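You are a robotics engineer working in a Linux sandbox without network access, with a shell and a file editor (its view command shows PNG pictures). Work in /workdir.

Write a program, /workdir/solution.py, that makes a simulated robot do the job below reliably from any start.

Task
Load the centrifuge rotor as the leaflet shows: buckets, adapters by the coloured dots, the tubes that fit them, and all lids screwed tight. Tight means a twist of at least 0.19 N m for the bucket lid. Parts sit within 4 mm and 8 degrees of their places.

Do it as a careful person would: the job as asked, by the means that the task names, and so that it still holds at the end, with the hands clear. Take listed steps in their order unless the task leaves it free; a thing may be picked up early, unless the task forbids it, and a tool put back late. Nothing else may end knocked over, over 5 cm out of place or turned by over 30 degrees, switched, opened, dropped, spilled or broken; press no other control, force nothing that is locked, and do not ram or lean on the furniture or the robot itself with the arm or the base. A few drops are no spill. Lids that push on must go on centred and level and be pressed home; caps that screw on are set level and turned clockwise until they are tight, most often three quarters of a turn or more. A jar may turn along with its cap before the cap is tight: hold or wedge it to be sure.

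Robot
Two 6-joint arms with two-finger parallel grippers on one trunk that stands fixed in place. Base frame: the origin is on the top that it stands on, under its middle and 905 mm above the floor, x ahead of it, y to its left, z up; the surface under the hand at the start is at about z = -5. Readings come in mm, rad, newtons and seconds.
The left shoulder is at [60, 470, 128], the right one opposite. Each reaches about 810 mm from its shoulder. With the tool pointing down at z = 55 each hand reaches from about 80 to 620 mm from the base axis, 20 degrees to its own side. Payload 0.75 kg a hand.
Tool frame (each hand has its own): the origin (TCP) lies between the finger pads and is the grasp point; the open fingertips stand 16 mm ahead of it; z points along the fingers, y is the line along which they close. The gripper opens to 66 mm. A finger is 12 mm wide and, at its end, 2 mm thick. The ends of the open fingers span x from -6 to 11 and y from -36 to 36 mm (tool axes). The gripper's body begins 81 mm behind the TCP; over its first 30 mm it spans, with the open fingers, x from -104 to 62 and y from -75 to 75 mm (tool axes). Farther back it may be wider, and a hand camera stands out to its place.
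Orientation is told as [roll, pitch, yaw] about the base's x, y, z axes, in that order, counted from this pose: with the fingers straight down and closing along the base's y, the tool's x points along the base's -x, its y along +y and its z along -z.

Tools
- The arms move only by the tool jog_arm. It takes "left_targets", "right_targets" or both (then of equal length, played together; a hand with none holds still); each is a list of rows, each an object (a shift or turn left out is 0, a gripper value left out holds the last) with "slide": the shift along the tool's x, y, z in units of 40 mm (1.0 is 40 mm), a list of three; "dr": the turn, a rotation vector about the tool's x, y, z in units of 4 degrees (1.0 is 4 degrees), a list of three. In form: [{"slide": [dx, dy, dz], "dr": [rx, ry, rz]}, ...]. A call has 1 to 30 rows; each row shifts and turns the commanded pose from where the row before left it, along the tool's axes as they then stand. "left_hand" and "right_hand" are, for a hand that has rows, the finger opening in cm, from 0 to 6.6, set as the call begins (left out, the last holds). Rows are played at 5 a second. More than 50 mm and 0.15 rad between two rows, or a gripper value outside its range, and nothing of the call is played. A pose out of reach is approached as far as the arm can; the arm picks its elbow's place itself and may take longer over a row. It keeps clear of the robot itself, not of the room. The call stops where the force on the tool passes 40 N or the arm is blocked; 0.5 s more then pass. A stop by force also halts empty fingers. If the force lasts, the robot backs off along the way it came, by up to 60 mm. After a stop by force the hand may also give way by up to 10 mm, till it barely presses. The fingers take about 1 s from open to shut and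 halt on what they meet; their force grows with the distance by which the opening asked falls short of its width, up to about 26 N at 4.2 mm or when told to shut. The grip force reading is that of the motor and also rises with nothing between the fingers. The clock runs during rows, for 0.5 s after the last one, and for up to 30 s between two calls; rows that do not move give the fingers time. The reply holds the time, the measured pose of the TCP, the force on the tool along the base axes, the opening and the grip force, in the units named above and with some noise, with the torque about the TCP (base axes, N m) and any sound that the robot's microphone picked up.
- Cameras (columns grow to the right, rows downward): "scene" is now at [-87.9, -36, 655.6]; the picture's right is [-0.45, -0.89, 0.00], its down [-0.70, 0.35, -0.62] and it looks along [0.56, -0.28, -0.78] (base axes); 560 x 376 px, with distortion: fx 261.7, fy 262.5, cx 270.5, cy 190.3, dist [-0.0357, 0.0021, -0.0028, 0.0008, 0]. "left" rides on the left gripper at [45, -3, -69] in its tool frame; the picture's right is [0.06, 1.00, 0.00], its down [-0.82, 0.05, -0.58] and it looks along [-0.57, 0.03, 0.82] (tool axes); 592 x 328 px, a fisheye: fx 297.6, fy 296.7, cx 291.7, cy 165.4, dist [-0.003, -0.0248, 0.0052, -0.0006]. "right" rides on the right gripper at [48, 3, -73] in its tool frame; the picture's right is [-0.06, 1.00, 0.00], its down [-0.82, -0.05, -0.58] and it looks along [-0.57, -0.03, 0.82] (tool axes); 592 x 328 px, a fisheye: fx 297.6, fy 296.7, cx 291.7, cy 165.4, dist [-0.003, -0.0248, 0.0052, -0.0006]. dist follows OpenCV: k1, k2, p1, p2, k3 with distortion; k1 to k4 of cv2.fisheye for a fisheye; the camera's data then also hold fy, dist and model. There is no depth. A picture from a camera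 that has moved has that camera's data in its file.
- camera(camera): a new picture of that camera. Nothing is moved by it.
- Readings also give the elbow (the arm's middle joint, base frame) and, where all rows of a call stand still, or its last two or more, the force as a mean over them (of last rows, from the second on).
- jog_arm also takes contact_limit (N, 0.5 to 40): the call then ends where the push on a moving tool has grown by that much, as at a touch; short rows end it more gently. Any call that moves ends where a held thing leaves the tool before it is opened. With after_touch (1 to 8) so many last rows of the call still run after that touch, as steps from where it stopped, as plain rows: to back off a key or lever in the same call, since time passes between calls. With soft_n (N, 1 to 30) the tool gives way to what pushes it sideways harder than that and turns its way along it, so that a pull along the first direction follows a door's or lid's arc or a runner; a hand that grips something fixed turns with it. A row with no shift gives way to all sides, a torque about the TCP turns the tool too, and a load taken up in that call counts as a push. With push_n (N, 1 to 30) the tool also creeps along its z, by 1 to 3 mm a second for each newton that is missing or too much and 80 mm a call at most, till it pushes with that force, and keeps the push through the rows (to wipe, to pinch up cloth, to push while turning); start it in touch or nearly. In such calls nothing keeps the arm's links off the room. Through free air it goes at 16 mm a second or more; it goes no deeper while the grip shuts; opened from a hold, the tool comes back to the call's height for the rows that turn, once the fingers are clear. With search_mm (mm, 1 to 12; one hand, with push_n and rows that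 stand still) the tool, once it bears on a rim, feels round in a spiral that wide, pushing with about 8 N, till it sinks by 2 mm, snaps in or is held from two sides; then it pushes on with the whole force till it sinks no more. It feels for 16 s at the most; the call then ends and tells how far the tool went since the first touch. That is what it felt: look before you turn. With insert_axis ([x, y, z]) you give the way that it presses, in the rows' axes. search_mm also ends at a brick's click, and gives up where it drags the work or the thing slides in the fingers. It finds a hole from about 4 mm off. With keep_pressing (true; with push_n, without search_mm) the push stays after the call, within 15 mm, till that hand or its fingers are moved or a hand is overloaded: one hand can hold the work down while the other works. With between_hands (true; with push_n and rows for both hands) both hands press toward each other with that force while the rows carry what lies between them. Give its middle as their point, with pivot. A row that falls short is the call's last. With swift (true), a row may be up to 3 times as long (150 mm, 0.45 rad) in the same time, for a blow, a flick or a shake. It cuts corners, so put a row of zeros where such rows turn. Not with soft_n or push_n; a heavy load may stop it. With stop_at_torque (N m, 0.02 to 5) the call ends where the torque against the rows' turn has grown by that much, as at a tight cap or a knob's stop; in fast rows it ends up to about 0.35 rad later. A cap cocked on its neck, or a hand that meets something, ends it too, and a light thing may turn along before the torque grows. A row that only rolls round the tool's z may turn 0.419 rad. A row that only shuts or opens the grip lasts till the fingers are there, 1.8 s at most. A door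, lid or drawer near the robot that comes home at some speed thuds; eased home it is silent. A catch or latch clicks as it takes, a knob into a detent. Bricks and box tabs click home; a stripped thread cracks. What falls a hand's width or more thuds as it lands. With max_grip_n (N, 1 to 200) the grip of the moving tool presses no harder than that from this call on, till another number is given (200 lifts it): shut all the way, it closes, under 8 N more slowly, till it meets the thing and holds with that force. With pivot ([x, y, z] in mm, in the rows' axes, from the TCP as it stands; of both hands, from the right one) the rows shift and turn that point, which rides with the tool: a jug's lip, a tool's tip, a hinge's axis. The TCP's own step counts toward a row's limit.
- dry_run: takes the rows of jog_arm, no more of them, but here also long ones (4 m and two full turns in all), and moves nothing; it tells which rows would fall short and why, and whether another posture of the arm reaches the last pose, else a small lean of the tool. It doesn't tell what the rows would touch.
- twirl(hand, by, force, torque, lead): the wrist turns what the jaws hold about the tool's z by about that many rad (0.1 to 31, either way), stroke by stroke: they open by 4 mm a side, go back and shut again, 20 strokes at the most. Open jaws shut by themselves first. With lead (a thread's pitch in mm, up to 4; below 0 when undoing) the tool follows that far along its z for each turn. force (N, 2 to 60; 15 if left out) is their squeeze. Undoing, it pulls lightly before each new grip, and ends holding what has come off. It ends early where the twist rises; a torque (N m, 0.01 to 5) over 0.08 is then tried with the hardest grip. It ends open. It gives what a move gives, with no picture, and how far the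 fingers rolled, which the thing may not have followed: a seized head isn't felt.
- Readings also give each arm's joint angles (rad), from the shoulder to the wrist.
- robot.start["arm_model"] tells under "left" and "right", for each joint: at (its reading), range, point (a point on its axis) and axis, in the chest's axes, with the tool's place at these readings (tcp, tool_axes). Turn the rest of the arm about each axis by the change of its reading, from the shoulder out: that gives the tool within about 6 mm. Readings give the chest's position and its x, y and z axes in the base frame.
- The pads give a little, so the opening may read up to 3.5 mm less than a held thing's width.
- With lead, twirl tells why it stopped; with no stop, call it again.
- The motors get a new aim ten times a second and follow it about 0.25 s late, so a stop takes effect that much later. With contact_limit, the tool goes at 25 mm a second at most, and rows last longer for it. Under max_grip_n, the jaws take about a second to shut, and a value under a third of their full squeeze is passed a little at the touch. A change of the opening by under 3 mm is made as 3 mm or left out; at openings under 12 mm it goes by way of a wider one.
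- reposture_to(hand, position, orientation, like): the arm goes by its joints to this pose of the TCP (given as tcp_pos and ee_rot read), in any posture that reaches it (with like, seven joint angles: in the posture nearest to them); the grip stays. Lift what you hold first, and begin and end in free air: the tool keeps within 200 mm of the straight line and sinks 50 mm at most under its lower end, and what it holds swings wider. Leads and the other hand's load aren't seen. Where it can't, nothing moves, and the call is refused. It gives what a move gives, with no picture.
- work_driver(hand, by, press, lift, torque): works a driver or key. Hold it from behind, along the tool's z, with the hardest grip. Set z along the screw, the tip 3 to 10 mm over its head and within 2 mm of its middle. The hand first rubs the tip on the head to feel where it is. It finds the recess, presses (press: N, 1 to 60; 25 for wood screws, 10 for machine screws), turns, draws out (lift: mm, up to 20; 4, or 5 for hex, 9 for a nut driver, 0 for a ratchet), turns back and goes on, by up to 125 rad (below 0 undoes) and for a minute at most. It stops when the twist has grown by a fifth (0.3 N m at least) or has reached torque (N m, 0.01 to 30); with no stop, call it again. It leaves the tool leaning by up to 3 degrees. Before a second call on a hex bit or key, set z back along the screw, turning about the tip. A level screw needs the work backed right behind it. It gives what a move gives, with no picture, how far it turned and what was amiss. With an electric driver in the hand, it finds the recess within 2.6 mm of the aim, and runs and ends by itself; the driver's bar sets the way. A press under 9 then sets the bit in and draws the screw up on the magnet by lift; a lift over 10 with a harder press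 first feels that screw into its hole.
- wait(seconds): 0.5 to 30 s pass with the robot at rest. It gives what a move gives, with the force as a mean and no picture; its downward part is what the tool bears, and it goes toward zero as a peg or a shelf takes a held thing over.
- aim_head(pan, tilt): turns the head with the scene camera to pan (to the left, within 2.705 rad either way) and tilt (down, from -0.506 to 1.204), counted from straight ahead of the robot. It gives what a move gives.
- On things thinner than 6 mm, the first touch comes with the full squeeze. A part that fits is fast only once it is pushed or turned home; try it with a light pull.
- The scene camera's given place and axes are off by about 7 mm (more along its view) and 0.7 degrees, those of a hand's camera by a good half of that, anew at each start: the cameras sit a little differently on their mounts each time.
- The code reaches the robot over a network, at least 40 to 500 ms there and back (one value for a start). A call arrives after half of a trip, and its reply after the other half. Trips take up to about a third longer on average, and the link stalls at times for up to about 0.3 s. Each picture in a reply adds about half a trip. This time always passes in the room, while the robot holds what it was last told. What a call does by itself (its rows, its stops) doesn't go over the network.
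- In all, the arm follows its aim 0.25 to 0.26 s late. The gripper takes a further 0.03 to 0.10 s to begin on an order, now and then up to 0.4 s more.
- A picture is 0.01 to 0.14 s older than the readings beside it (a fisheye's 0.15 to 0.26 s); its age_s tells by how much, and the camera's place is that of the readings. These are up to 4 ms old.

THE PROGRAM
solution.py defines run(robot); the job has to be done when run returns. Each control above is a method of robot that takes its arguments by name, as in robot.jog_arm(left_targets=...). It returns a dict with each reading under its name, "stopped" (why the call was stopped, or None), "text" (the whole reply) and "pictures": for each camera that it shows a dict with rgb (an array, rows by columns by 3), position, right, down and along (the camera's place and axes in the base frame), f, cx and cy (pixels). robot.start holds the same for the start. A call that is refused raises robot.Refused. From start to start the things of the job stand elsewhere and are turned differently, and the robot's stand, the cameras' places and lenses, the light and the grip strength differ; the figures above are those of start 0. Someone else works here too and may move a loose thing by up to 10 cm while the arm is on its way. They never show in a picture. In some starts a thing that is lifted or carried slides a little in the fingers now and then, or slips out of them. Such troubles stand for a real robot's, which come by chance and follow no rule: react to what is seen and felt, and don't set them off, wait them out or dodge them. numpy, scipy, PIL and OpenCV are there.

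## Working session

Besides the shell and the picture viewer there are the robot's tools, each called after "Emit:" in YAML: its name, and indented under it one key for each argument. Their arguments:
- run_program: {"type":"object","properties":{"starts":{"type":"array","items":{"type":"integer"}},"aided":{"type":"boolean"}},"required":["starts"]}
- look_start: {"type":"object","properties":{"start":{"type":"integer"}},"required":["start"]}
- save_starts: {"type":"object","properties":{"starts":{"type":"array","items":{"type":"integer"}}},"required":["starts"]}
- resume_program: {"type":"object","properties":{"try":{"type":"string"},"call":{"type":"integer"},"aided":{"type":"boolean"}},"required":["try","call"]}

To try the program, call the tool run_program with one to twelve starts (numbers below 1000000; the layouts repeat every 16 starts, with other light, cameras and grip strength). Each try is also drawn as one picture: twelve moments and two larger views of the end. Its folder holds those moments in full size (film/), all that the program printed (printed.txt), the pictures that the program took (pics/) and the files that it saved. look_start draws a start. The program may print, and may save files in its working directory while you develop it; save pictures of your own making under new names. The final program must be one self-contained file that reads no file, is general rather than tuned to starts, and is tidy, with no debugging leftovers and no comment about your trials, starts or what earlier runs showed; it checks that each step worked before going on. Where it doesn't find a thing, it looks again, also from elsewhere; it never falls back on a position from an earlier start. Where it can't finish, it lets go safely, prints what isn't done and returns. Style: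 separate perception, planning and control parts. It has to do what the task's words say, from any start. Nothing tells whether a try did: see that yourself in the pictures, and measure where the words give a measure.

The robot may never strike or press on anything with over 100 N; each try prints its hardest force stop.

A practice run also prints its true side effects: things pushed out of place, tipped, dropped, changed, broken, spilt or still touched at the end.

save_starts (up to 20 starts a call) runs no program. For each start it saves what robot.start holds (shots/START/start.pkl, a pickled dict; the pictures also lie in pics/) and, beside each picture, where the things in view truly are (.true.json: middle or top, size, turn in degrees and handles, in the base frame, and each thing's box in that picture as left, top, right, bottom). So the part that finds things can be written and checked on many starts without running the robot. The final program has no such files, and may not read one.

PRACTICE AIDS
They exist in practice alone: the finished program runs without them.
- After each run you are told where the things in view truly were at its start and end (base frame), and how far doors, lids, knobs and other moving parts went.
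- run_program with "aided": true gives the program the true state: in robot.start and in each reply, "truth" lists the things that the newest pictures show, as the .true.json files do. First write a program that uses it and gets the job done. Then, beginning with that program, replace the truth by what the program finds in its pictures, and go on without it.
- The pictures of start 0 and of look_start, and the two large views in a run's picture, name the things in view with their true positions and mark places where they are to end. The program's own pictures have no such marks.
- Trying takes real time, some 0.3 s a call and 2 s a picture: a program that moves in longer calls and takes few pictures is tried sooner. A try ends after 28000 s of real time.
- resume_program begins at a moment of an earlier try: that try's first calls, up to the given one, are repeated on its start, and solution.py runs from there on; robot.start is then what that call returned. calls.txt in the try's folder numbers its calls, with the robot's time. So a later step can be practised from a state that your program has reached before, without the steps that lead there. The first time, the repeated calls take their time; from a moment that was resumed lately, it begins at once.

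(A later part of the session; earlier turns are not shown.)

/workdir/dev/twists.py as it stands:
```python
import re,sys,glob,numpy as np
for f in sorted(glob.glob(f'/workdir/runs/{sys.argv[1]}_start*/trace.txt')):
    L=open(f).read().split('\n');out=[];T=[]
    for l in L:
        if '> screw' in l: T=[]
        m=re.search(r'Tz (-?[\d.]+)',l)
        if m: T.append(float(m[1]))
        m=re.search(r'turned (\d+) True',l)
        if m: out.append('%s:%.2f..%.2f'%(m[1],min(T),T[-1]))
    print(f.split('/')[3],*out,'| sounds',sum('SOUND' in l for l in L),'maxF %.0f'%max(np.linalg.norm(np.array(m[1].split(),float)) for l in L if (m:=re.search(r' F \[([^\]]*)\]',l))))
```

Emit:
run_program:
  starts: [152,168,184,150,154,213,144,147,148,151,155,158]

```text
start 152: the program ran to its end; ended at 1295 s after 642 calls; force stops 0; side effects: none; picture: runs/031_start152/film.png
truly, at the start (base frame, mm): rotor bucket middle [312.0, 104.0, 38.0], turned 2.0 degrees; tube adapter middle [267.0, -234.0, 44.0], turned -88.0 degrees; wide culture tube middle [241.0, -405.0, 61.0], turned -88.0 degrees; rotor bucket middle [308.0, 203.0, 38.0], turned 2.0 degrees; tube adapter middle [357.0, -230.0, 44.0], turned -88.0 degrees; slim culture tube middle [303.0, -402.0, 61.0], turned -88.0 degrees; rotor bucket middle [402.0, 107.0, 38.0], turned 2.0 degrees; tube adapter middle [360.0, -310.0, 44.0], turned -88.0 degrees; wide culture tube middle [427.0, -397.0, 61.0], turned -88.0 degrees; rotor bucket middle [398.0, 207.0, 38.0], turned 2.0 degrees; tube adapter middle [270.0, -314.0, 44.0], turned -88.0 degrees; slim culture tube middle [365.0, -400.0, 61.0], turned -88.0 degrees; bucket lid middle [222.0, 100.0, 30.0], turned -88.0 degrees; bucket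 lid middle [218.0, 195.0, 30.0], turned -88.0 degrees; bucket lid middle [259.0, 291.0, 30.0], turned -88.0 degrees; bucket lid middle [349.0, 295.0, 30.0], turned -88.0 degrees
truly, at the end (base frame, mm): rotor bucket middle [269.0, -21.0, 50.0], turned -44.0 degrees; tube adapter middle [371.0, -110.0, 60.0], turned -86.0 degrees; wide culture tube middle [268.0, -20.0, 79.0], turned -39.0 degrees; rotor bucket middle [275.0, -116.0, 50.0], turned -133.0 degrees; tube adapter middle [366.0, -15.0, 60.0], turned -71.0 degrees; slim culture tube middle [365.0, -15.0, 79.0], turned -41.0 degrees; rotor bucket middle [371.0, -111.0, 50.0], turned -43.0 degrees; tube adapter middle [269.0, -21.0, 60.0], turned -56.0 degrees; wide culture tube middle [371.0, -111.0, 79.0], turned -100.0 degrees; rotor bucket middle [366.0, -15.0, 50.0], turned 46.0 degrees; tube adapter middle [274.0, -117.0, 60.0], turned -56.0 degrees; slim culture tube middle [275.0, -117.0, 79.0], turned -48.0 degrees; bucket lid middle [366.0, -15.0, 111.0], turned 133.0 degrees; bucket lid middle [275.0, -116.0, 111.0], turned -51.0 degrees; bucket lid middle [371.0, -111.0, 111.0], turned -79.0 degrees; bucket lid middle [269.0, -21.0, 111.0], turned 104.0 degrees
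The rotor is loaded and all four lids are tight.
calls 642 wall 1711

start 168: the program ran to its end; ended at 1368 s after 675 calls; force stops 0; side effects: none; picture: runs/031_start168/film.png
truly, at the start (base frame, mm): rotor bucket middle [312.0, 104.0, 40.0], turned 2.0 degrees; tube adapter middle [267.0, -234.0, 46.0], turned -88.0 degrees; wide culture tube middle [241.0, -405.0, 62.0], turned -88.0 degrees; rotor bucket middle [308.0, 203.0, 40.0], turned 2.0 degrees; tube adapter middle [357.0, -230.0, 46.0], turned -88.0 degrees; slim culture tube middle [303.0, -402.0, 62.0], turned -88.0 degrees; rotor bucket middle [402.0, 107.0, 40.0], turned 2.0 degrees; tube adapter middle [360.0, -310.0, 46.0], turned -88.0 degrees; wide culture tube middle [427.0, -397.0, 62.0], turned -88.0 degrees; rotor bucket middle [398.0, 207.0, 40.0], turned 2.0 degrees; tube adapter middle [270.0, -314.0, 46.0], turned -88.0 degrees; slim culture tube middle [365.0, -400.0, 62.0], turned -88.0 degrees; bucket lid middle [222.0, 100.0, 32.0], turned -88.0 degrees; bucket lid middle [218.0, 195.0, 32.0], turned -88.0 degrees; bucket lid middle [259.0, 291.0, 32.0], turned -88.0 degrees; bucket lid middle [349.0, 295.0, 32.0], turned -88.0 degrees
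truly, at the end (base frame, mm): rotor bucket middle [269.0, -21.0, 52.0], turned 137.0 degrees; tube adapter middle [372.0, -111.0, 62.0], turned -86.0 degrees; wide culture tube middle [269.0, -20.0, 80.0], turned -41.0 degrees; rotor bucket middle [274.0, -116.0, 52.0], turned -133.0 degrees; tube adapter middle [366.0, -15.0, 62.0], turned -71.0 degrees; slim culture tube middle [365.0, -15.0, 80.0], turned -41.0 degrees; rotor bucket middle [371.0, -111.0, 52.0], turned -44.0 degrees; tube adapter middle [269.0, -21.0, 62.0], turned -56.0 degrees; wide culture tube middle [372.0, -111.0, 80.0], turned -100.0 degrees; rotor bucket middle [366.0, -15.0, 52.0], turned 46.0 degrees; tube adapter middle [274.0, -116.0, 62.0], turned -56.0 degrees; slim culture tube middle [273.0, -116.0, 80.0], turned -46.0 degrees; bucket lid middle [366.0, -15.0, 113.0], turned 133.0 degrees; bucket lid middle [274.0, -116.0, 113.0], turned -47.0 degrees; bucket lid middle [371.0, -111.0, 113.0], turned -77.0 degrees; bucket lid middle [269.0, -21.0, 113.0], turned 103.0 degrees
The rotor is loaded and all four lids are tight.
calls 675 wall 1787

start 184: the program ran to its end; ended at 1367 s after 636 calls; force stops 0; side effects: none; picture: runs/031_start184/film.png
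truly, at the start (base frame, mm): rotor bucket middle [312.0, 104.0, 39.0], turned 2.0 degrees; tube adapter middle [267.0, -234.0, 45.0], turned -88.0 degrees; wide culture tube middle [241.0, -405.0, 62.0], turned -88.0 degrees; rotor bucket middle [308.0, 203.0, 39.0], turned 2.0 degrees; tube adapter middle [357.0, -230.0, 45.0], turned -88.0 degrees; slim culture tube middle [303.0, -402.0, 62.0], turned -88.0 degrees; rotor bucket middle [402.0, 107.0, 39.0], turned 2.0 degrees; tube adapter middle [360.0, -310.0, 45.0], turned -88.0 degrees; wide culture tube middle [427.0, -397.0, 62.0], turned -88.0 degrees; rotor bucket middle [398.0, 207.0, 39.0], turned 2.0 degrees; tube adapter middle [270.0, -314.0, 45.0], turned -88.0 degrees; slim culture tube middle [365.0, -400.0, 62.0], turned -88.0 degrees; bucket lid middle [222.0, 100.0, 31.0], turned -88.0 degrees; bucket lid middle [218.0, 195.0, 31.0], turned -88.0 degrees; bucket lid middle [259.0, 291.0, 31.0], turned -88.0 degrees; bucket lid middle [349.0, 295.0, 31.0], turned -88.0 degrees
truly, at the end (base frame, mm): rotor bucket middle [371.0, -111.0, 51.0], turned -44.0 degrees; tube adapter middle [371.0, -111.0, 61.0], turned -87.0 degrees; wide culture tube middle [271.0, -20.0, 80.0], turned -41.0 degrees; rotor bucket middle [270.0, -20.0, 51.0], turned -43.0 degrees; tube adapter middle [366.0, -15.0, 61.0], turned -71.0 degrees; slim culture tube middle [365.0, -15.0, 80.0], turned -41.0 degrees; rotor bucket middle [274.0, -115.0, 51.0], turned 46.0 degrees; tube adapter middle [271.0, -19.0, 61.0], turned -56.0 degrees; wide culture tube middle [372.0, -111.0, 80.0], turned -86.0 degrees; rotor bucket middle [366.0, -15.0, 51.0], turned -134.0 degrees; tube adapter middle [274.0, -116.0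, 61.0], turned -57.0 degrees; slim culture tube middle [274.0, -116.0, 80.0], turned -46.0 degrees; bucket lid middle [366.0, -15.0, 112.0], turned 132.0 degrees; bucket lid middle [371.0, -111.0, 112.0], turned 114.0 degrees; bucket lid middle [270.0, -20.0, 112.0], turned 115.0 degrees; bucket lid middle [274.0, -115.0, 112.0], turned 89.0 degrees
The rotor is loaded and all four lids are tight.
calls 636 wall 1790

start 150: the program ran to its end; ended at 1340 s after 601 calls; force stops 0; side effects: none; picture: runs/031_start150/film.png
truly, at the start (base frame, mm): rotor bucket middle [329.0, 213.0, 43.0], turned -8.0 degrees; tube adapter middle [224.0, -111.0, 49.0], turned -98.0 degrees; wide culture tube middle [169.0, -275.0, 65.0], turned -98.0 degrees; rotor bucket middle [342.0, 312.0, 43.0], turned -8.0 degrees; tube adapter middle [314.0, -123.0, 49.0], turned -98.0 degrees; slim culture tube middle [230.0, -283.0, 65.0], turned -98.0 degrees; rotor bucket middle [418.0, 201.0, 43.0], turned -8.0 degrees; tube adapter middle [303.0, -202.0, 49.0], turned -98.0 degrees; wide culture tube middle [353.0, -300.0, 65.0], turned -98.0 degrees; rotor bucket middle [431.0, 300.0, 43.0], turned -8.0 degrees; tube adapter middle [214.0, -190.0, 49.0], turned -98.0 degrees; slim culture tube middle [292.0, -292.0, 65.0], turned -98.0 degrees; bucket lid middle [240.0, 225.0, 35.0], turned -98.0 degrees; bucket lid middle [252.0, 319.0, 35.0], turned -98.0 degrees; bucket lid middle [310.0, 407.0, 35.0], turned -98.0 degrees; bucket lid middle [399.0, 395.0, 35.0], turned -98.0 degrees
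truly, at the end (base frame, mm): rotor bucket middle [254.0, 1.0, 55.0], turned 36.0 degrees; tube adapter middle [266.0, 98.0, 65.0], turned -79.0 degrees; wide culture tube middle [348.0, -10.0, 83.0], turned -108.0 degrees; rotor bucket middle [362.0, 84.0, 55.0], turned 36.0 degrees; tube adapter middle [361.0, 84.0, 65.0], turned -95.0 degrees; slim culture tube middle [254.0, 2.0, 83.0], turned -77.0 degrees; rotor bucket middle [267.0, 99.0, 55.0], turned -54.0 degrees; tube adapter middle [348.0, -10.0, 65.0], turned -92.0 degrees; wide culture tube middle [266.0, 98.0, 83.0], turned -64.0 degrees; rotor bucket middle [348.0, -11.0, 55.0], turned -54.0 degrees; tube adapter middle [254.0, 2.0, 65.0], turned -93.0 degrees; slim culture tube middle [361.0, 84.0, 83.0], turned -72.0 degrees; bucket lid middle [362.0, 84.0, 116.0], turned 151.0 degrees; bucket lid middle [267.0, 99.0, 116.0], turned 139.0 degrees; bucket lid middle [348.0, -11.0, 116.0], turned 10.0 degrees; bucket lid middle [253.0, 1.0, 116.0], turned 125.0 degrees
The rotor is loaded and all four lids are tight.
calls 601 wall 1749

start 154: the program ran to its end; ended at 1165 s after 555 calls; force stops 0; side effects: none; picture: runs/031_start154/film.png
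truly, at the start (base frame, mm): rotor bucket middle [295.0, 200.0, 37.0], turned -9.0 degrees; tube adapter middle [183.0, -122.0, 43.0], turned -99.0 degrees; wide culture tube middle [124.0, -284.0, 60.0], turned -99.0 degrees; rotor bucket middle [311.0, 298.0, 37.0], turned -9.0 degrees; tube adapter middle [272.0, -136.0, 43.0], turned -99.0 degrees; slim culture tube middle [185.0, -294.0, 60.0], turned -99.0 degrees; rotor bucket middle [384.0, 185.0, 37.0], turned -9.0 degrees; tube adapter middle [260.0, -215.0, 43.0], turned -99.0 degrees; wide culture tube middle [308.0, -314.0, 60.0], turned -99.0 degrees; rotor bucket middle [400.0, 284.0, 37.0], turned -9.0 degrees; tube adapter middle [171.0, -201.0, 43.0], turned -99.0 degrees; slim culture tube middle [246.0, -304.0, 60.0], turned -99.0 degrees; bucket lid middle [207.0, 214.0, 29.0], turned -99.0 degrees; bucket lid middle [221.0, 308.0, 29.0], turned -99.0 degrees; bucket lid middle [281.0, 394.0, 29.0], turned -99.0 degrees; bucket lid middle [370.0, 380.0, 29.0], turned -99.0 degrees
truly, at the end (base frame, mm): rotor bucket middle [310.0, -24.0, 49.0], turned -55.0 degrees; tube adapter middle [230.0, 86.0, 59.0], turned -109.0 degrees; wide culture tube middle [229.0, 86.0, 78.0], turned -112.0 degrees; rotor bucket middle [215.0, -10.0, 49.0], turned 35.0 degrees; tube adapter middle [325.0, 70.0, 59.0], turned -80.0 degrees; slim culture tube middle [215.0, -9.0, 78.0], turned -95.0 degrees; rotor bucket middle [230.0, 86.0, 49.0], turned -55.0 degrees; tube adapter middle [310.0, -24.0, 59.0], turned -96.0 degrees; wide culture tube middle [310.0, -24.0, 78.0], turned -66.0 degrees; rotor bucket middle [325.0, 70.0, 49.0], turned 35.0 degrees; tube adapter middle [215.0, -9.0, 59.0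], turned -96.0 degrees; slim culture tube middle [324.0, 71.0, 78.0], turned -81.0 degrees; bucket lid middle [230.0, 87.0, 110.0], turned 153.0 degrees; bucket lid middle [310.0, -24.0, 110.0], turned 109.0 degrees; bucket lid middle [325.0, 70.0, 110.0], turned 138.0 degrees; bucket lid middle [215.0, -10.0, 110.0], turned 123.0 degrees
The rotor is loaded and all four lids are tight.
calls 555 wall 1591

start 213: the program ran to its end; ended at 1330 s after 680 calls; force stops 0; side effects: none; picture: runs/031_start213/film.png
truly, at the start (base frame, mm): rotor bucket middle [317.0, 118.0, 41.0], turned 4.0 degrees; tube adapter middle [282.0, -221.0, 47.0], turned -86.0 degrees; wide culture tube middle [262.0, -393.0, 63.0], turned -86.0 degrees; rotor bucket middle [309.0, 218.0, 41.0], turned 4.0 degrees; tube adapter middle [372.0, -214.0, 47.0], turned -86.0 degrees; slim culture tube middle [324.0, -388.0, 63.0], turned -86.0 degrees; rotor bucket middle [407.0, 125.0, 41.0], turned 4.0 degrees; tube adapter middle [378.0, -294.0, 47.0], turned -86.0 degrees; wide culture tube middle [448.0, -379.0, 63.0], turned -86.0 degrees; rotor bucket middle [399.0, 224.0, 41.0], turned 4.0 degrees; tube adapter middle [288.0, -301.0, 47.0], turned -86.0 degrees; slim culture tube middle [386.0, -383.0, 63.0], turned -86.0 degrees; bucket lid middle [227.0, 111.0, 33.0], turned -86.0 degrees; bucket lid middle [220.0, 206.0, 33.0], turned -86.0 degrees; bucket lid middle [258.0, 304.0, 33.0], turned -86.0 degrees; bucket lid middle [348.0, 311.0, 33.0], turned -86.0 degrees
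truly, at the end (base frame, mm): rotor bucket middle [375.0, 1.0, 53.0], turned 49.0 degrees; tube adapter middle [382.0, -95.0, 63.0], turned -82.0 degrees; wide culture tube middle [383.0, -95.0, 81.0], turned -52.0 degrees; rotor bucket middle [286.0, -103.0, 53.0], turned 48.0 degrees; tube adapter middle [375.0, 1.0, 63.0], turned -82.0 degrees; slim culture tube middle [286.0, -104.0, 81.0], turned -41.0 degrees; rotor bucket middle [383.0, -95.0, 53.0], turned -42.0 degrees; tube adapter middle [279.0, -9.0, 63.0], turned -53.0 degrees; wide culture tube middle [279.0, -8.0, 81.0], turned -39.0 degrees; rotor bucket middle [278.0, -8.0, 53.0], turned -41.0 degrees; tube adapter middle [286.0, -103.0, 63.0], turned -53.0 degrees; slim culture tube middle [376.0, 1.0, 81.0], turned -52.0 degrees; bucket lid middle [375.0, 1.0, 114.0], turned 119.0 degrees; bucket lid middle [286.0, -103.0, 114.0], turned 119.0 degrees; bucket lid middle [278.0, -8.0, 114.0], turned 135.0 degrees; bucket lid middle [383.0, -95.0, 114.0], turned 26.0 degrees
The rotor is loaded and all four lids are tight.
calls 680 wall 1796

start 144: the program ran to its end; ended at 1284 s after 544 calls; force stops 0; side effects: none; picture: runs/031_start144/film.png
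truly, at the start (base frame, mm): rotor bucket middle [300.0, -81.0, 38.0], turned 5.0 degrees; tube adapter middle [268.0, -420.0, 44.0], turned -85.0 degrees; wide culture tube middle [249.0, -592.0, 60.0], turned -85.0 degrees; rotor bucket middle [292.0, 19.0, 38.0], turned 5.0 degrees; tube adapter middle [358.0, -412.0, 44.0], turned -85.0 degrees; slim culture tube middle [311.0, -587.0, 60.0], turned -85.0 degrees; rotor bucket middle [390.0, -74.0, 38.0], turned 5.0 degrees; tube adapter middle [364.0, -492.0, 44.0], turned -85.0 degrees; wide culture tube middle [434.0, -577.0, 60.0], turned -85.0 degrees; rotor bucket middle [382.0, 26.0, 38.0], turned 5.0 degrees; tube adapter middle [274.0, -499.0, 44.0], turned -85.0 degrees; slim culture tube middle [372.0, -582.0, 60.0], turned -85.0 degrees; bucket lid middle [211.0, -88.0, 30.0], turned -85.0 degrees; bucket lid middle [203.0, 7.0, 30.0], turned -85.0 degrees; bucket lid middle [240.0, 105.0, 30.0], turned -85.0 degrees; bucket lid middle [330.0, 112.0, 30.0], turned -85.0 degrees
truly, at the end (base frame, mm): rotor bucket middle [272.0, -301.0, 50.0], turned 49.0 degrees; tube adapter middle [367.0, -294.0, 60.0], turned -67.0 degrees; wide culture tube middle [367.0, -295.0, 78.0], turned -20.0 degrees; rotor bucket middle [264.0, -204.0, 50.0], turned -42.0 degrees; tube adapter middle [359.0, -196.0, 60.0], turned -65.0 degrees; slim culture tube middle [359.0, -196.0, 78.0], turned -5.0 degrees; rotor bucket middle [359.0, -197.0, 50.0], turned 48.0 degrees; tube adapter middle [265.0, -204.0, 60.0], turned -36.0 degrees; wide culture tube middle [265.0, -203.0, 78.0], turned 9.0 degrees; rotor bucket middle [367.0, -294.0, 50.0], turned -41.0 degrees; tube adapter middle [272.0, -301.0,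 60.0], turned -37.0 degrees; slim culture tube middle [272.0, -301.0, 78.0], turned -37.0 degrees; bucket lid middle [359.0, -197.0, 111.0], turned 163.0 degrees; bucket lid middle [367.0, -294.0, 111.0], turned 135.0 degrees; bucket lid middle [264.0, -204.0, 111.0], turned 151.0 degrees; bucket lid middle [272.0, -301.0, 111.0], turned 137.0 degrees
The rotor is loaded and all four lids are tight.
calls 544 wall 1661

start 147: the program ran to its end; ended at 1189 s after 600 calls; force stops 0; side effects: none; picture: runs/031_start147/film.png
truly, at the start (base frame, mm): rotor bucket middle [311.0, -169.0, 34.0], turned 7.0 degrees; tube adapter middle [294.0, -509.0, 40.0], turned -83.0 degrees; wide culture tube middle [282.0, -682.0, 56.0], turned -83.0 degrees; rotor bucket middle [298.0, -70.0, 34.0], turned 7.0 degrees; tube adapter middle [383.0, -498.0, 40.0], turned -83.0 degrees; slim culture tube middle [344.0, -674.0, 56.0], turned -83.0 degrees; rotor bucket middle [400.0, -158.0, 34.0], turned 7.0 degrees; tube adapter middle [393.0, -577.0, 40.0], turned -83.0 degrees; wide culture tube middle [467.0, -658.0, 56.0], turned -83.0 degrees; rotor bucket middle [388.0, -59.0, 34.0], turned 7.0 degrees; tube adapter middle [304.0, -588.0, 40.0], turned -83.0 degrees; slim culture tube middle [405.0, -666.0, 56.0], turned -83.0 degrees; bucket lid middle [222.0, -180.0, 26.0], turned -83.0 degrees; bucket lid middle [210.0, -86.0, 26.0], turned -83.0 degrees; bucket lid middle [242.0, 14.0, 26.0], turned -83.0 degrees; bucket lid middle [332.0, 25.0, 26.0], turned -83.0 degrees
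truly, at the end (base frame, mm): rotor bucket middle [377.0, -284.0, 46.0], turned 51.0 degrees; tube adapter middle [280.0, -294.0, 56.0], turned -31.0 degrees; wide culture tube middle [389.0, -378.0, 74.0], turned -31.0 degrees; rotor bucket middle [281.0, -294.0, 46.0], turned -38.0 degrees; tube adapter middle [293.0, -392.0, 56.0], turned -64.0 degrees; slim culture tube middle [293.0, -392.0, 74.0], turned -25.0 degrees; rotor bucket middle [388.0, -378.0, 46.0], turned -39.0 degrees; tube adapter middle [389.0, -378.0, 56.0], turned -65.0 degrees; wide culture tube middle [280.0, -295.0, 74.0], turned -9.0 degrees; rotor bucket middle [293.0, -392.0, 46.0], turned 51.0 degrees; tube adapter middle [377.0, -284.0, 56.0], turned -25.0 degrees; slim culture tube middle [377.0, -285.0, 74.0], turned -31.0 degrees; bucket lid middle [281.0, -294.0, 107.0], turned 172.0 degrees; bucket lid middle [377.0, -284.0, 107.0], turned 156.0 degrees; bucket lid middle [388.0, -378.0, 107.0], turned 141.0 degrees; bucket lid middle [293.0, -392.0, 107.0], turned 136.0 degrees
158 the right arm stopped: stopped in row 6 (right hand): the he
393 the slim tube does not go in
398 the tube does not go into the rack
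The rotor is loaded and all four lids are tight.
calls 600 wall 1688

start 148: the program ran to its end; ended at 1165 s after 537 calls; force stops 0; side effects: none; picture: runs/031_start148/film.png
truly, at the start (base frame, mm): rotor bucket middle [314.0, -111.0, 33.0], turned 11.0 degrees; tube adapter middle [322.0, -451.0, 39.0], turned -79.0 degrees; wide culture tube middle [323.0, -624.0, 56.0], turned -79.0 degrees; rotor bucket middle [294.0, -13.0, 33.0], turned 11.0 degrees; tube adapter middle [410.0, -433.0, 39.0], turned -79.0 degrees; slim culture tube middle [384.0, -612.0, 56.0], turned -79.0 degrees; rotor bucket middle [402.0, -93.0, 33.0], turned 11.0 degrees; tube adapter middle [426.0, -512.0, 39.0], turned -79.0 degrees; wide culture tube middle [506.0, -587.0, 56.0], turned -79.0 degrees; rotor bucket middle [382.0, 5.0, 33.0], turned 11.0 degrees; tube adapter middle [338.0, -530.0, 39.0], turned -79.0 degrees; slim culture tube middle [445.0, -600.0, 56.0], turned -79.0 degrees; bucket lid middle [226.0, -129.0, 25.0], turned -79.0 degrees; bucket lid middle [207.0, -36.0, 25.0], turned -79.0 degrees; bucket lid middle [232.0, 66.0, 25.0], turned -79.0 degrees; bucket lid middle [320.0, 84.0, 25.0], turned -79.0 degrees
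truly, at the end (base frame, mm): rotor bucket middle [313.0, -334.0, 45.0], turned 56.0 degrees; tube adapter middle [407.0, -312.0, 55.0], turned -51.0 degrees; wide culture tube middle [294.0, -238.0, 74.0], turned -6.0 degrees; rotor bucket middle [388.0, -221.0, 45.0], turned 55.0 degrees; tube adapter middle [314.0, -334.0, 55.0], turned -52.0 degrees; slim culture tube middle [314.0, -334.0, 74.0], turned -36.0 degrees; rotor bucket middle [407.0, -313.0, 45.0], turned -34.0 degrees; tube adapter middle [294.0, -237.0, 55.0], turned -36.0 degrees; wide culture tube middle [407.0, -312.0, 74.0], turned -20.0 degrees; rotor bucket middle [293.0, -237.0, 45.0], turned -34.0 degrees; tube adapter middle [388.0, -221.0, 55.0], turned -22.0 degrees; slim culture tube middle [388.0, -221.0, 74.0], turned -23.0 degrees; bucket lid middle [313.0, -334.0, 106.0], turned 163.0 degrees; bucket lid middle [388.0, -221.0, 106.0], turned 146.0 degrees; bucket lid middle [407.0, -313.0, 106.0], turned 145.0 degrees; bucket lid middle [293.0, -237.0, 106.0], turned 153.0 degrees
The rotor is loaded and all four lids are tight.
calls 537 wall 1597

start 151: the program ran to its end; ended at 1048 s after 522 calls; force stops 0; side effects: none; picture: runs/031_start151/film.png
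truly, at the start (base frame, mm): rotor bucket middle [292.0, -83.0, 43.0], turned 4.0 degrees; tube adapter middle [257.0, -422.0, 49.0], turned -86.0 degrees; wide culture tube middle [236.0, -594.0, 66.0], turned -86.0 degrees; rotor bucket middle [284.0, 17.0, 43.0], turned 4.0 degrees; tube adapter middle [346.0, -415.0, 49.0], turned -86.0 degrees; slim culture tube middle [298.0, -589.0, 66.0], turned -86.0 degrees; rotor bucket middle [382.0, -77.0, 43.0], turned 4.0 degrees; tube adapter middle [352.0, -495.0, 49.0], turned -86.0 degrees; wide culture tube middle [422.0, -580.0, 66.0], turned -86.0 degrees; rotor bucket middle [374.0, 23.0, 43.0], turned 4.0 degrees; tube adapter middle [262.0, -501.0, 49.0], turned -86.0 degrees; slim culture tube middle [360.0, -585.0, 66.0], turned -86.0 degrees; bucket lid middle [202.0, -90.0, 35.0], turned -86.0 degrees; bucket lid middle [195.0, 5.0, 35.0], turned -86.0 degrees; bucket lid middle [233.0, 103.0, 35.0], turned -86.0 degrees; bucket lid middle [323.0, 110.0, 35.0], turned -86.0 degrees
truly, at the end (base frame, mm): rotor bucket middle [262.0, -304.0, 55.0], turned 48.0 degrees; tube adapter middle [358.0, -295.0, 65.0], turned -66.0 degrees; wide culture tube middle [358.0, -296.0, 84.0], turned -22.0 degrees; rotor bucket middle [349.0, -199.0, 55.0], turned 48.0 degrees; tube adapter middle [349.0, -199.0, 65.0], turned -52.0 degrees; slim culture tube middle [349.0, -199.0, 84.0], turned -12.0 degrees; rotor bucket middle [358.0, -295.0, 55.0], turned -42.0 degrees; tube adapter middle [254.0, -206.0, 65.0], turned -37.0 degrees; wide culture tube middle [254.0, -205.0, 84.0], turned 8.0 degrees; rotor bucket middle [255.0, -206.0, 55.0], turned -42.0 degrees; tube adapter middle [263.0, -303.0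, 65.0], turned -39.0 degrees; slim culture tube middle [263.0, -303.0, 84.0], turned -37.0 degrees; bucket lid middle [349.0, -199.0, 116.0], turned 165.0 degrees; bucket lid middle [358.0, -295.0, 116.0], turned 136.0 degrees; bucket lid middle [255.0, -206.0, 116.0], turned 149.0 degrees; bucket lid middle [262.0, -304.0, 116.0], turned 166.0 degrees
The rotor is loaded and all four lids are tight.
calls 522 wall 1460

start 155: the program ran to its end; ended at 1112 s after 517 calls; force stops 0; side effects: none; picture: runs/031_start155/film.png
truly, at the start (base frame, mm): rotor bucket middle [322.0, -113.0, 37.0], turned 0.0 degrees; tube adapter middle [261.0, -448.0, 43.0], turned -90.0 degrees; wide culture tube middle [228.0, -618.0, 60.0], turned -90.0 degrees; rotor bucket middle [322.0, -13.0, 37.0], turned 0.0 degrees; tube adapter middle [351.0, -448.0, 43.0], turned -90.0 degrees; slim culture tube middle [290.0, -618.0, 60.0], turned -90.0 degrees; rotor bucket middle [412.0, -113.0, 37.0], turned 0.0 degrees; tube adapter middle [351.0, -528.0, 43.0], turned -90.0 degrees; wide culture tube middle [414.0, -618.0, 60.0], turned -90.0 degrees; rotor bucket middle [412.0, -13.0, 37.0], turned 0.0 degrees; tube adapter middle [261.0, -528.0, 43.0], turned -90.0 degrees; slim culture tube middle [352.0, -618.0, 60.0], turned -90.0 degrees; bucket lid middle [232.0, -113.0, 29.0], turned -90.0 degrees; bucket lid middle [232.0, -18.0, 29.0], turned -90.0 degrees; bucket lid middle [278.0, 77.0, 29.0], turned -90.0 degrees; bucket lid middle [368.0, 77.0, 29.0], turned -90.0 degrees
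truly, at the end (base frame, mm): rotor bucket middle [276.0, -331.0, 49.0], turned 44.0 degrees; tube adapter middle [276.0, -233.0, 59.0], turned -47.0 degrees; wide culture tube middle [371.0, -330.0, 78.0], turned -15.0 degrees; rotor bucket middle [370.0, -233.0, 49.0], turned 44.0 degrees; tube adapter middle [370.0, -233.0, 59.0], turned -60.0 degrees; slim culture tube middle [275.0, -332.0, 78.0], turned -31.0 degrees; rotor bucket middle [371.0, -329.0, 49.0], turned -45.0 degrees; tube adapter middle [371.0, -329.0, 59.0], turned -45.0 degrees; wide culture tube middle [276.0, -233.0, 78.0], turned -1.0 degrees; rotor bucket middle [276.0, -233.0, 49.0], turned -46.0 degrees; tube adapter middle [276.0, -331.0, 59.0], turned -46.0 degrees; slim culture tube middle [370.0, -233.0, 78.0], turned -31.0 degrees; bucket lid middle [371.0, -329.0, 110.0], turned 141.0 degrees; bucket lid middle [370.0, -233.0, 110.0], turned 143.0 degrees; bucket lid middle [276.0, -233.0, 110.0], turned 150.0 degrees; bucket lid middle [276.0, -331.0, 110.0], turned 127.0 degrees
The rotor is loaded and all four lids are tight.
calls 517 wall 1510

start 158: the program ran to its end; ended at 1180 s after 591 calls; force stops 0; side effects: none; picture: runs/031_start158/film.png
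truly, at the start (base frame, mm): rotor bucket middle [302.0, -75.0, 36.0], turned 3.0 degrees; tube adapter middle [258.0, -412.0, 42.0], turned -87.0 degrees; wide culture tube middle [234.0, -584.0, 58.0], turned -87.0 degrees; rotor bucket middle [297.0, 25.0, 36.0], turned 3.0 degrees; tube adapter middle [348.0, -408.0, 42.0], turned -87.0 degrees; slim culture tube middle [296.0, -581.0, 58.0], turned -87.0 degrees; rotor bucket middle [392.0, -70.0, 36.0], turned 3.0 degrees; tube adapter middle [352.0, -488.0, 42.0], turned -87.0 degrees; wide culture tube middle [420.0, -574.0, 58.0], turned -87.0 degrees; rotor bucket middle [387.0, 30.0, 36.0], turned 3.0 degrees; tube adapter middle [262.0, -492.0, 42.0], turned -87.0 degrees; slim culture tube middle [358.0, -577.0, 58.0], turned -87.0 degrees; bucket lid middle [212.0, -79.0, 28.0], turned -87.0 degrees; bucket lid middle [207.0, 16.0, 28.0], turned -87.0 degrees; bucket lid middle [247.0, 113.0, 28.0], turned -87.0 degrees; bucket lid middle [337.0, 117.0, 28.0], turned -87.0 degrees
truly, at the end (base frame, mm): rotor bucket middle [267.0, -295.0, 48.0], turned 47.0 degrees; tube adapter middle [262.0, -197.0, 58.0], turned -53.0 degrees; wide culture tube middle [262.0, -198.0, 76.0], turned -11.0 degrees; rotor bucket middle [357.0, -192.0, 48.0], turned 47.0 degrees; tube adapter middle [266.0, -294.0, 58.0], turned -55.0 degrees; slim culture tube middle [357.0, -192.0, 76.0], turned -11.0 degrees; rotor bucket middle [262.0, -197.0, 48.0], turned -43.0 degrees; tube adapter middle [363.0, -288.0, 58.0], turned -53.0 degrees; wide culture tube middle [362.0, -288.0, 76.0], turned -10.0 degrees; rotor bucket middle [363.0, -288.0, 48.0], turned -43.0 degrees; tube adapter middle [356.0, -192.0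, 58.0], turned -40.0 degrees; slim culture tube middle [267.0, -293.0, 76.0], turned -26.0 degrees; bucket lid middle [363.0, -288.0, 109.0], turned 161.0 degrees; bucket lid middle [357.0, -192.0, 109.0], turned 150.0 degrees; bucket lid middle [267.0, -295.0, 109.0], turned 131.0 degrees; bucket lid middle [262.0, -197.0, 109.0], turned 132.0 degrees
The rotor is loaded and all four lids are tight.
calls 591 wall 1610
```

```bash
cd /workdir && for r in runs/031_*; do echo $r; python3 dev/twists.py $(basename $r) 2>&1 | tail -6; done; ls dev
```

```text
runs/031_start144
runs/031_start147
runs/031_start148
runs/031_start150
runs/031_start151
runs/031_start152
runs/031_start154
runs/031_start155
runs/031_start158
runs/031_start168
runs/031_start184
runs/031_start213
base0.py
ctl0.py
e1.py
e2.py
e3.py
e4.py
e5.py
ed.py
fitfing.py
fitgeo.py
fitgeo2.py
fr1.py
fr2.py
fr3.py
fr4.py
fr5.py
fr6.py
harness.py
hit.py
kin0.py
kinfit.py
kinfit2.py
lagdata.py
lib.py
mk0.py
mock.py
mockall.sh
mont.py
moves.py
prof1.py
regress.py
regsum.py
ringfit.py
show.py
slides.py
slot.py
t_against.py
t_case.py
t_filter.py
t_hand.py
t_late.py
t_mockfail.py
t_mockfail2.py
t_pins.py
t_pins2.py
t_plan.py
t_prop.py
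t_right.py
t_rise.py
t_rise2.py
t_rise3.py
t_route.py
t_search.py
t_survey.py
t_swung.py
t_swung2.py
t_swung3.py
t_thresh.py
t_tube.py
tr.sh
twists.py
v0.py
v1.py
x_drop.py
x_fric.py
x_fric2.py
x_lifted.py
x_stop.py
```

```bash
cd /workdir && ls runs/031_start147; grep -n "" runs/031_start147/trace.txt | awk -F: '{print}' | sed -n 1,5p; grep -nE "^(14[5-9]|15[0-9]|16[0-9]|17[0-9]) " runs/031_start147/trace.txt | cut -c1-220 | head -80
```

```text
calls.txt
film
film.png
log.pkl
obs
pics
printed.txt
solution.py
state
trace.txt
1:   2  > prepare
2:   3    go l 21 [241.1 414.6 294.2] err [-0.4  0.7 -0.8] [ 0.2  0.3 -0.1] q6 0 F [ 6.2 -3.7  5.4] Tz 0.06 w 66.0
3:   4    go l 11 [207.7 591.5 294.5] err [ 2.4 -0.9 -0.5] [-0.1  0.2 -0.1] q6 -1 F [-4.6 -5.3 -6.1] Tz -0.04 w 66.0
4:   5    go r 11 [ 242.1 -412.7  293.1] err [ 0.6  1.2 -1.9] [0.  0.5 0.3] q6 -0 F [9.2 1.  5.8] Tz 0.03 w 66.0
5:   6    go r 11 [ 205.7 -594.2  295.7] err [ 0.4 -1.8  0.7] [-0.2 -0.   0.2] q6 -0 F [-3.5  4.9 -5.9] Tz 0.00 w 66.0
```

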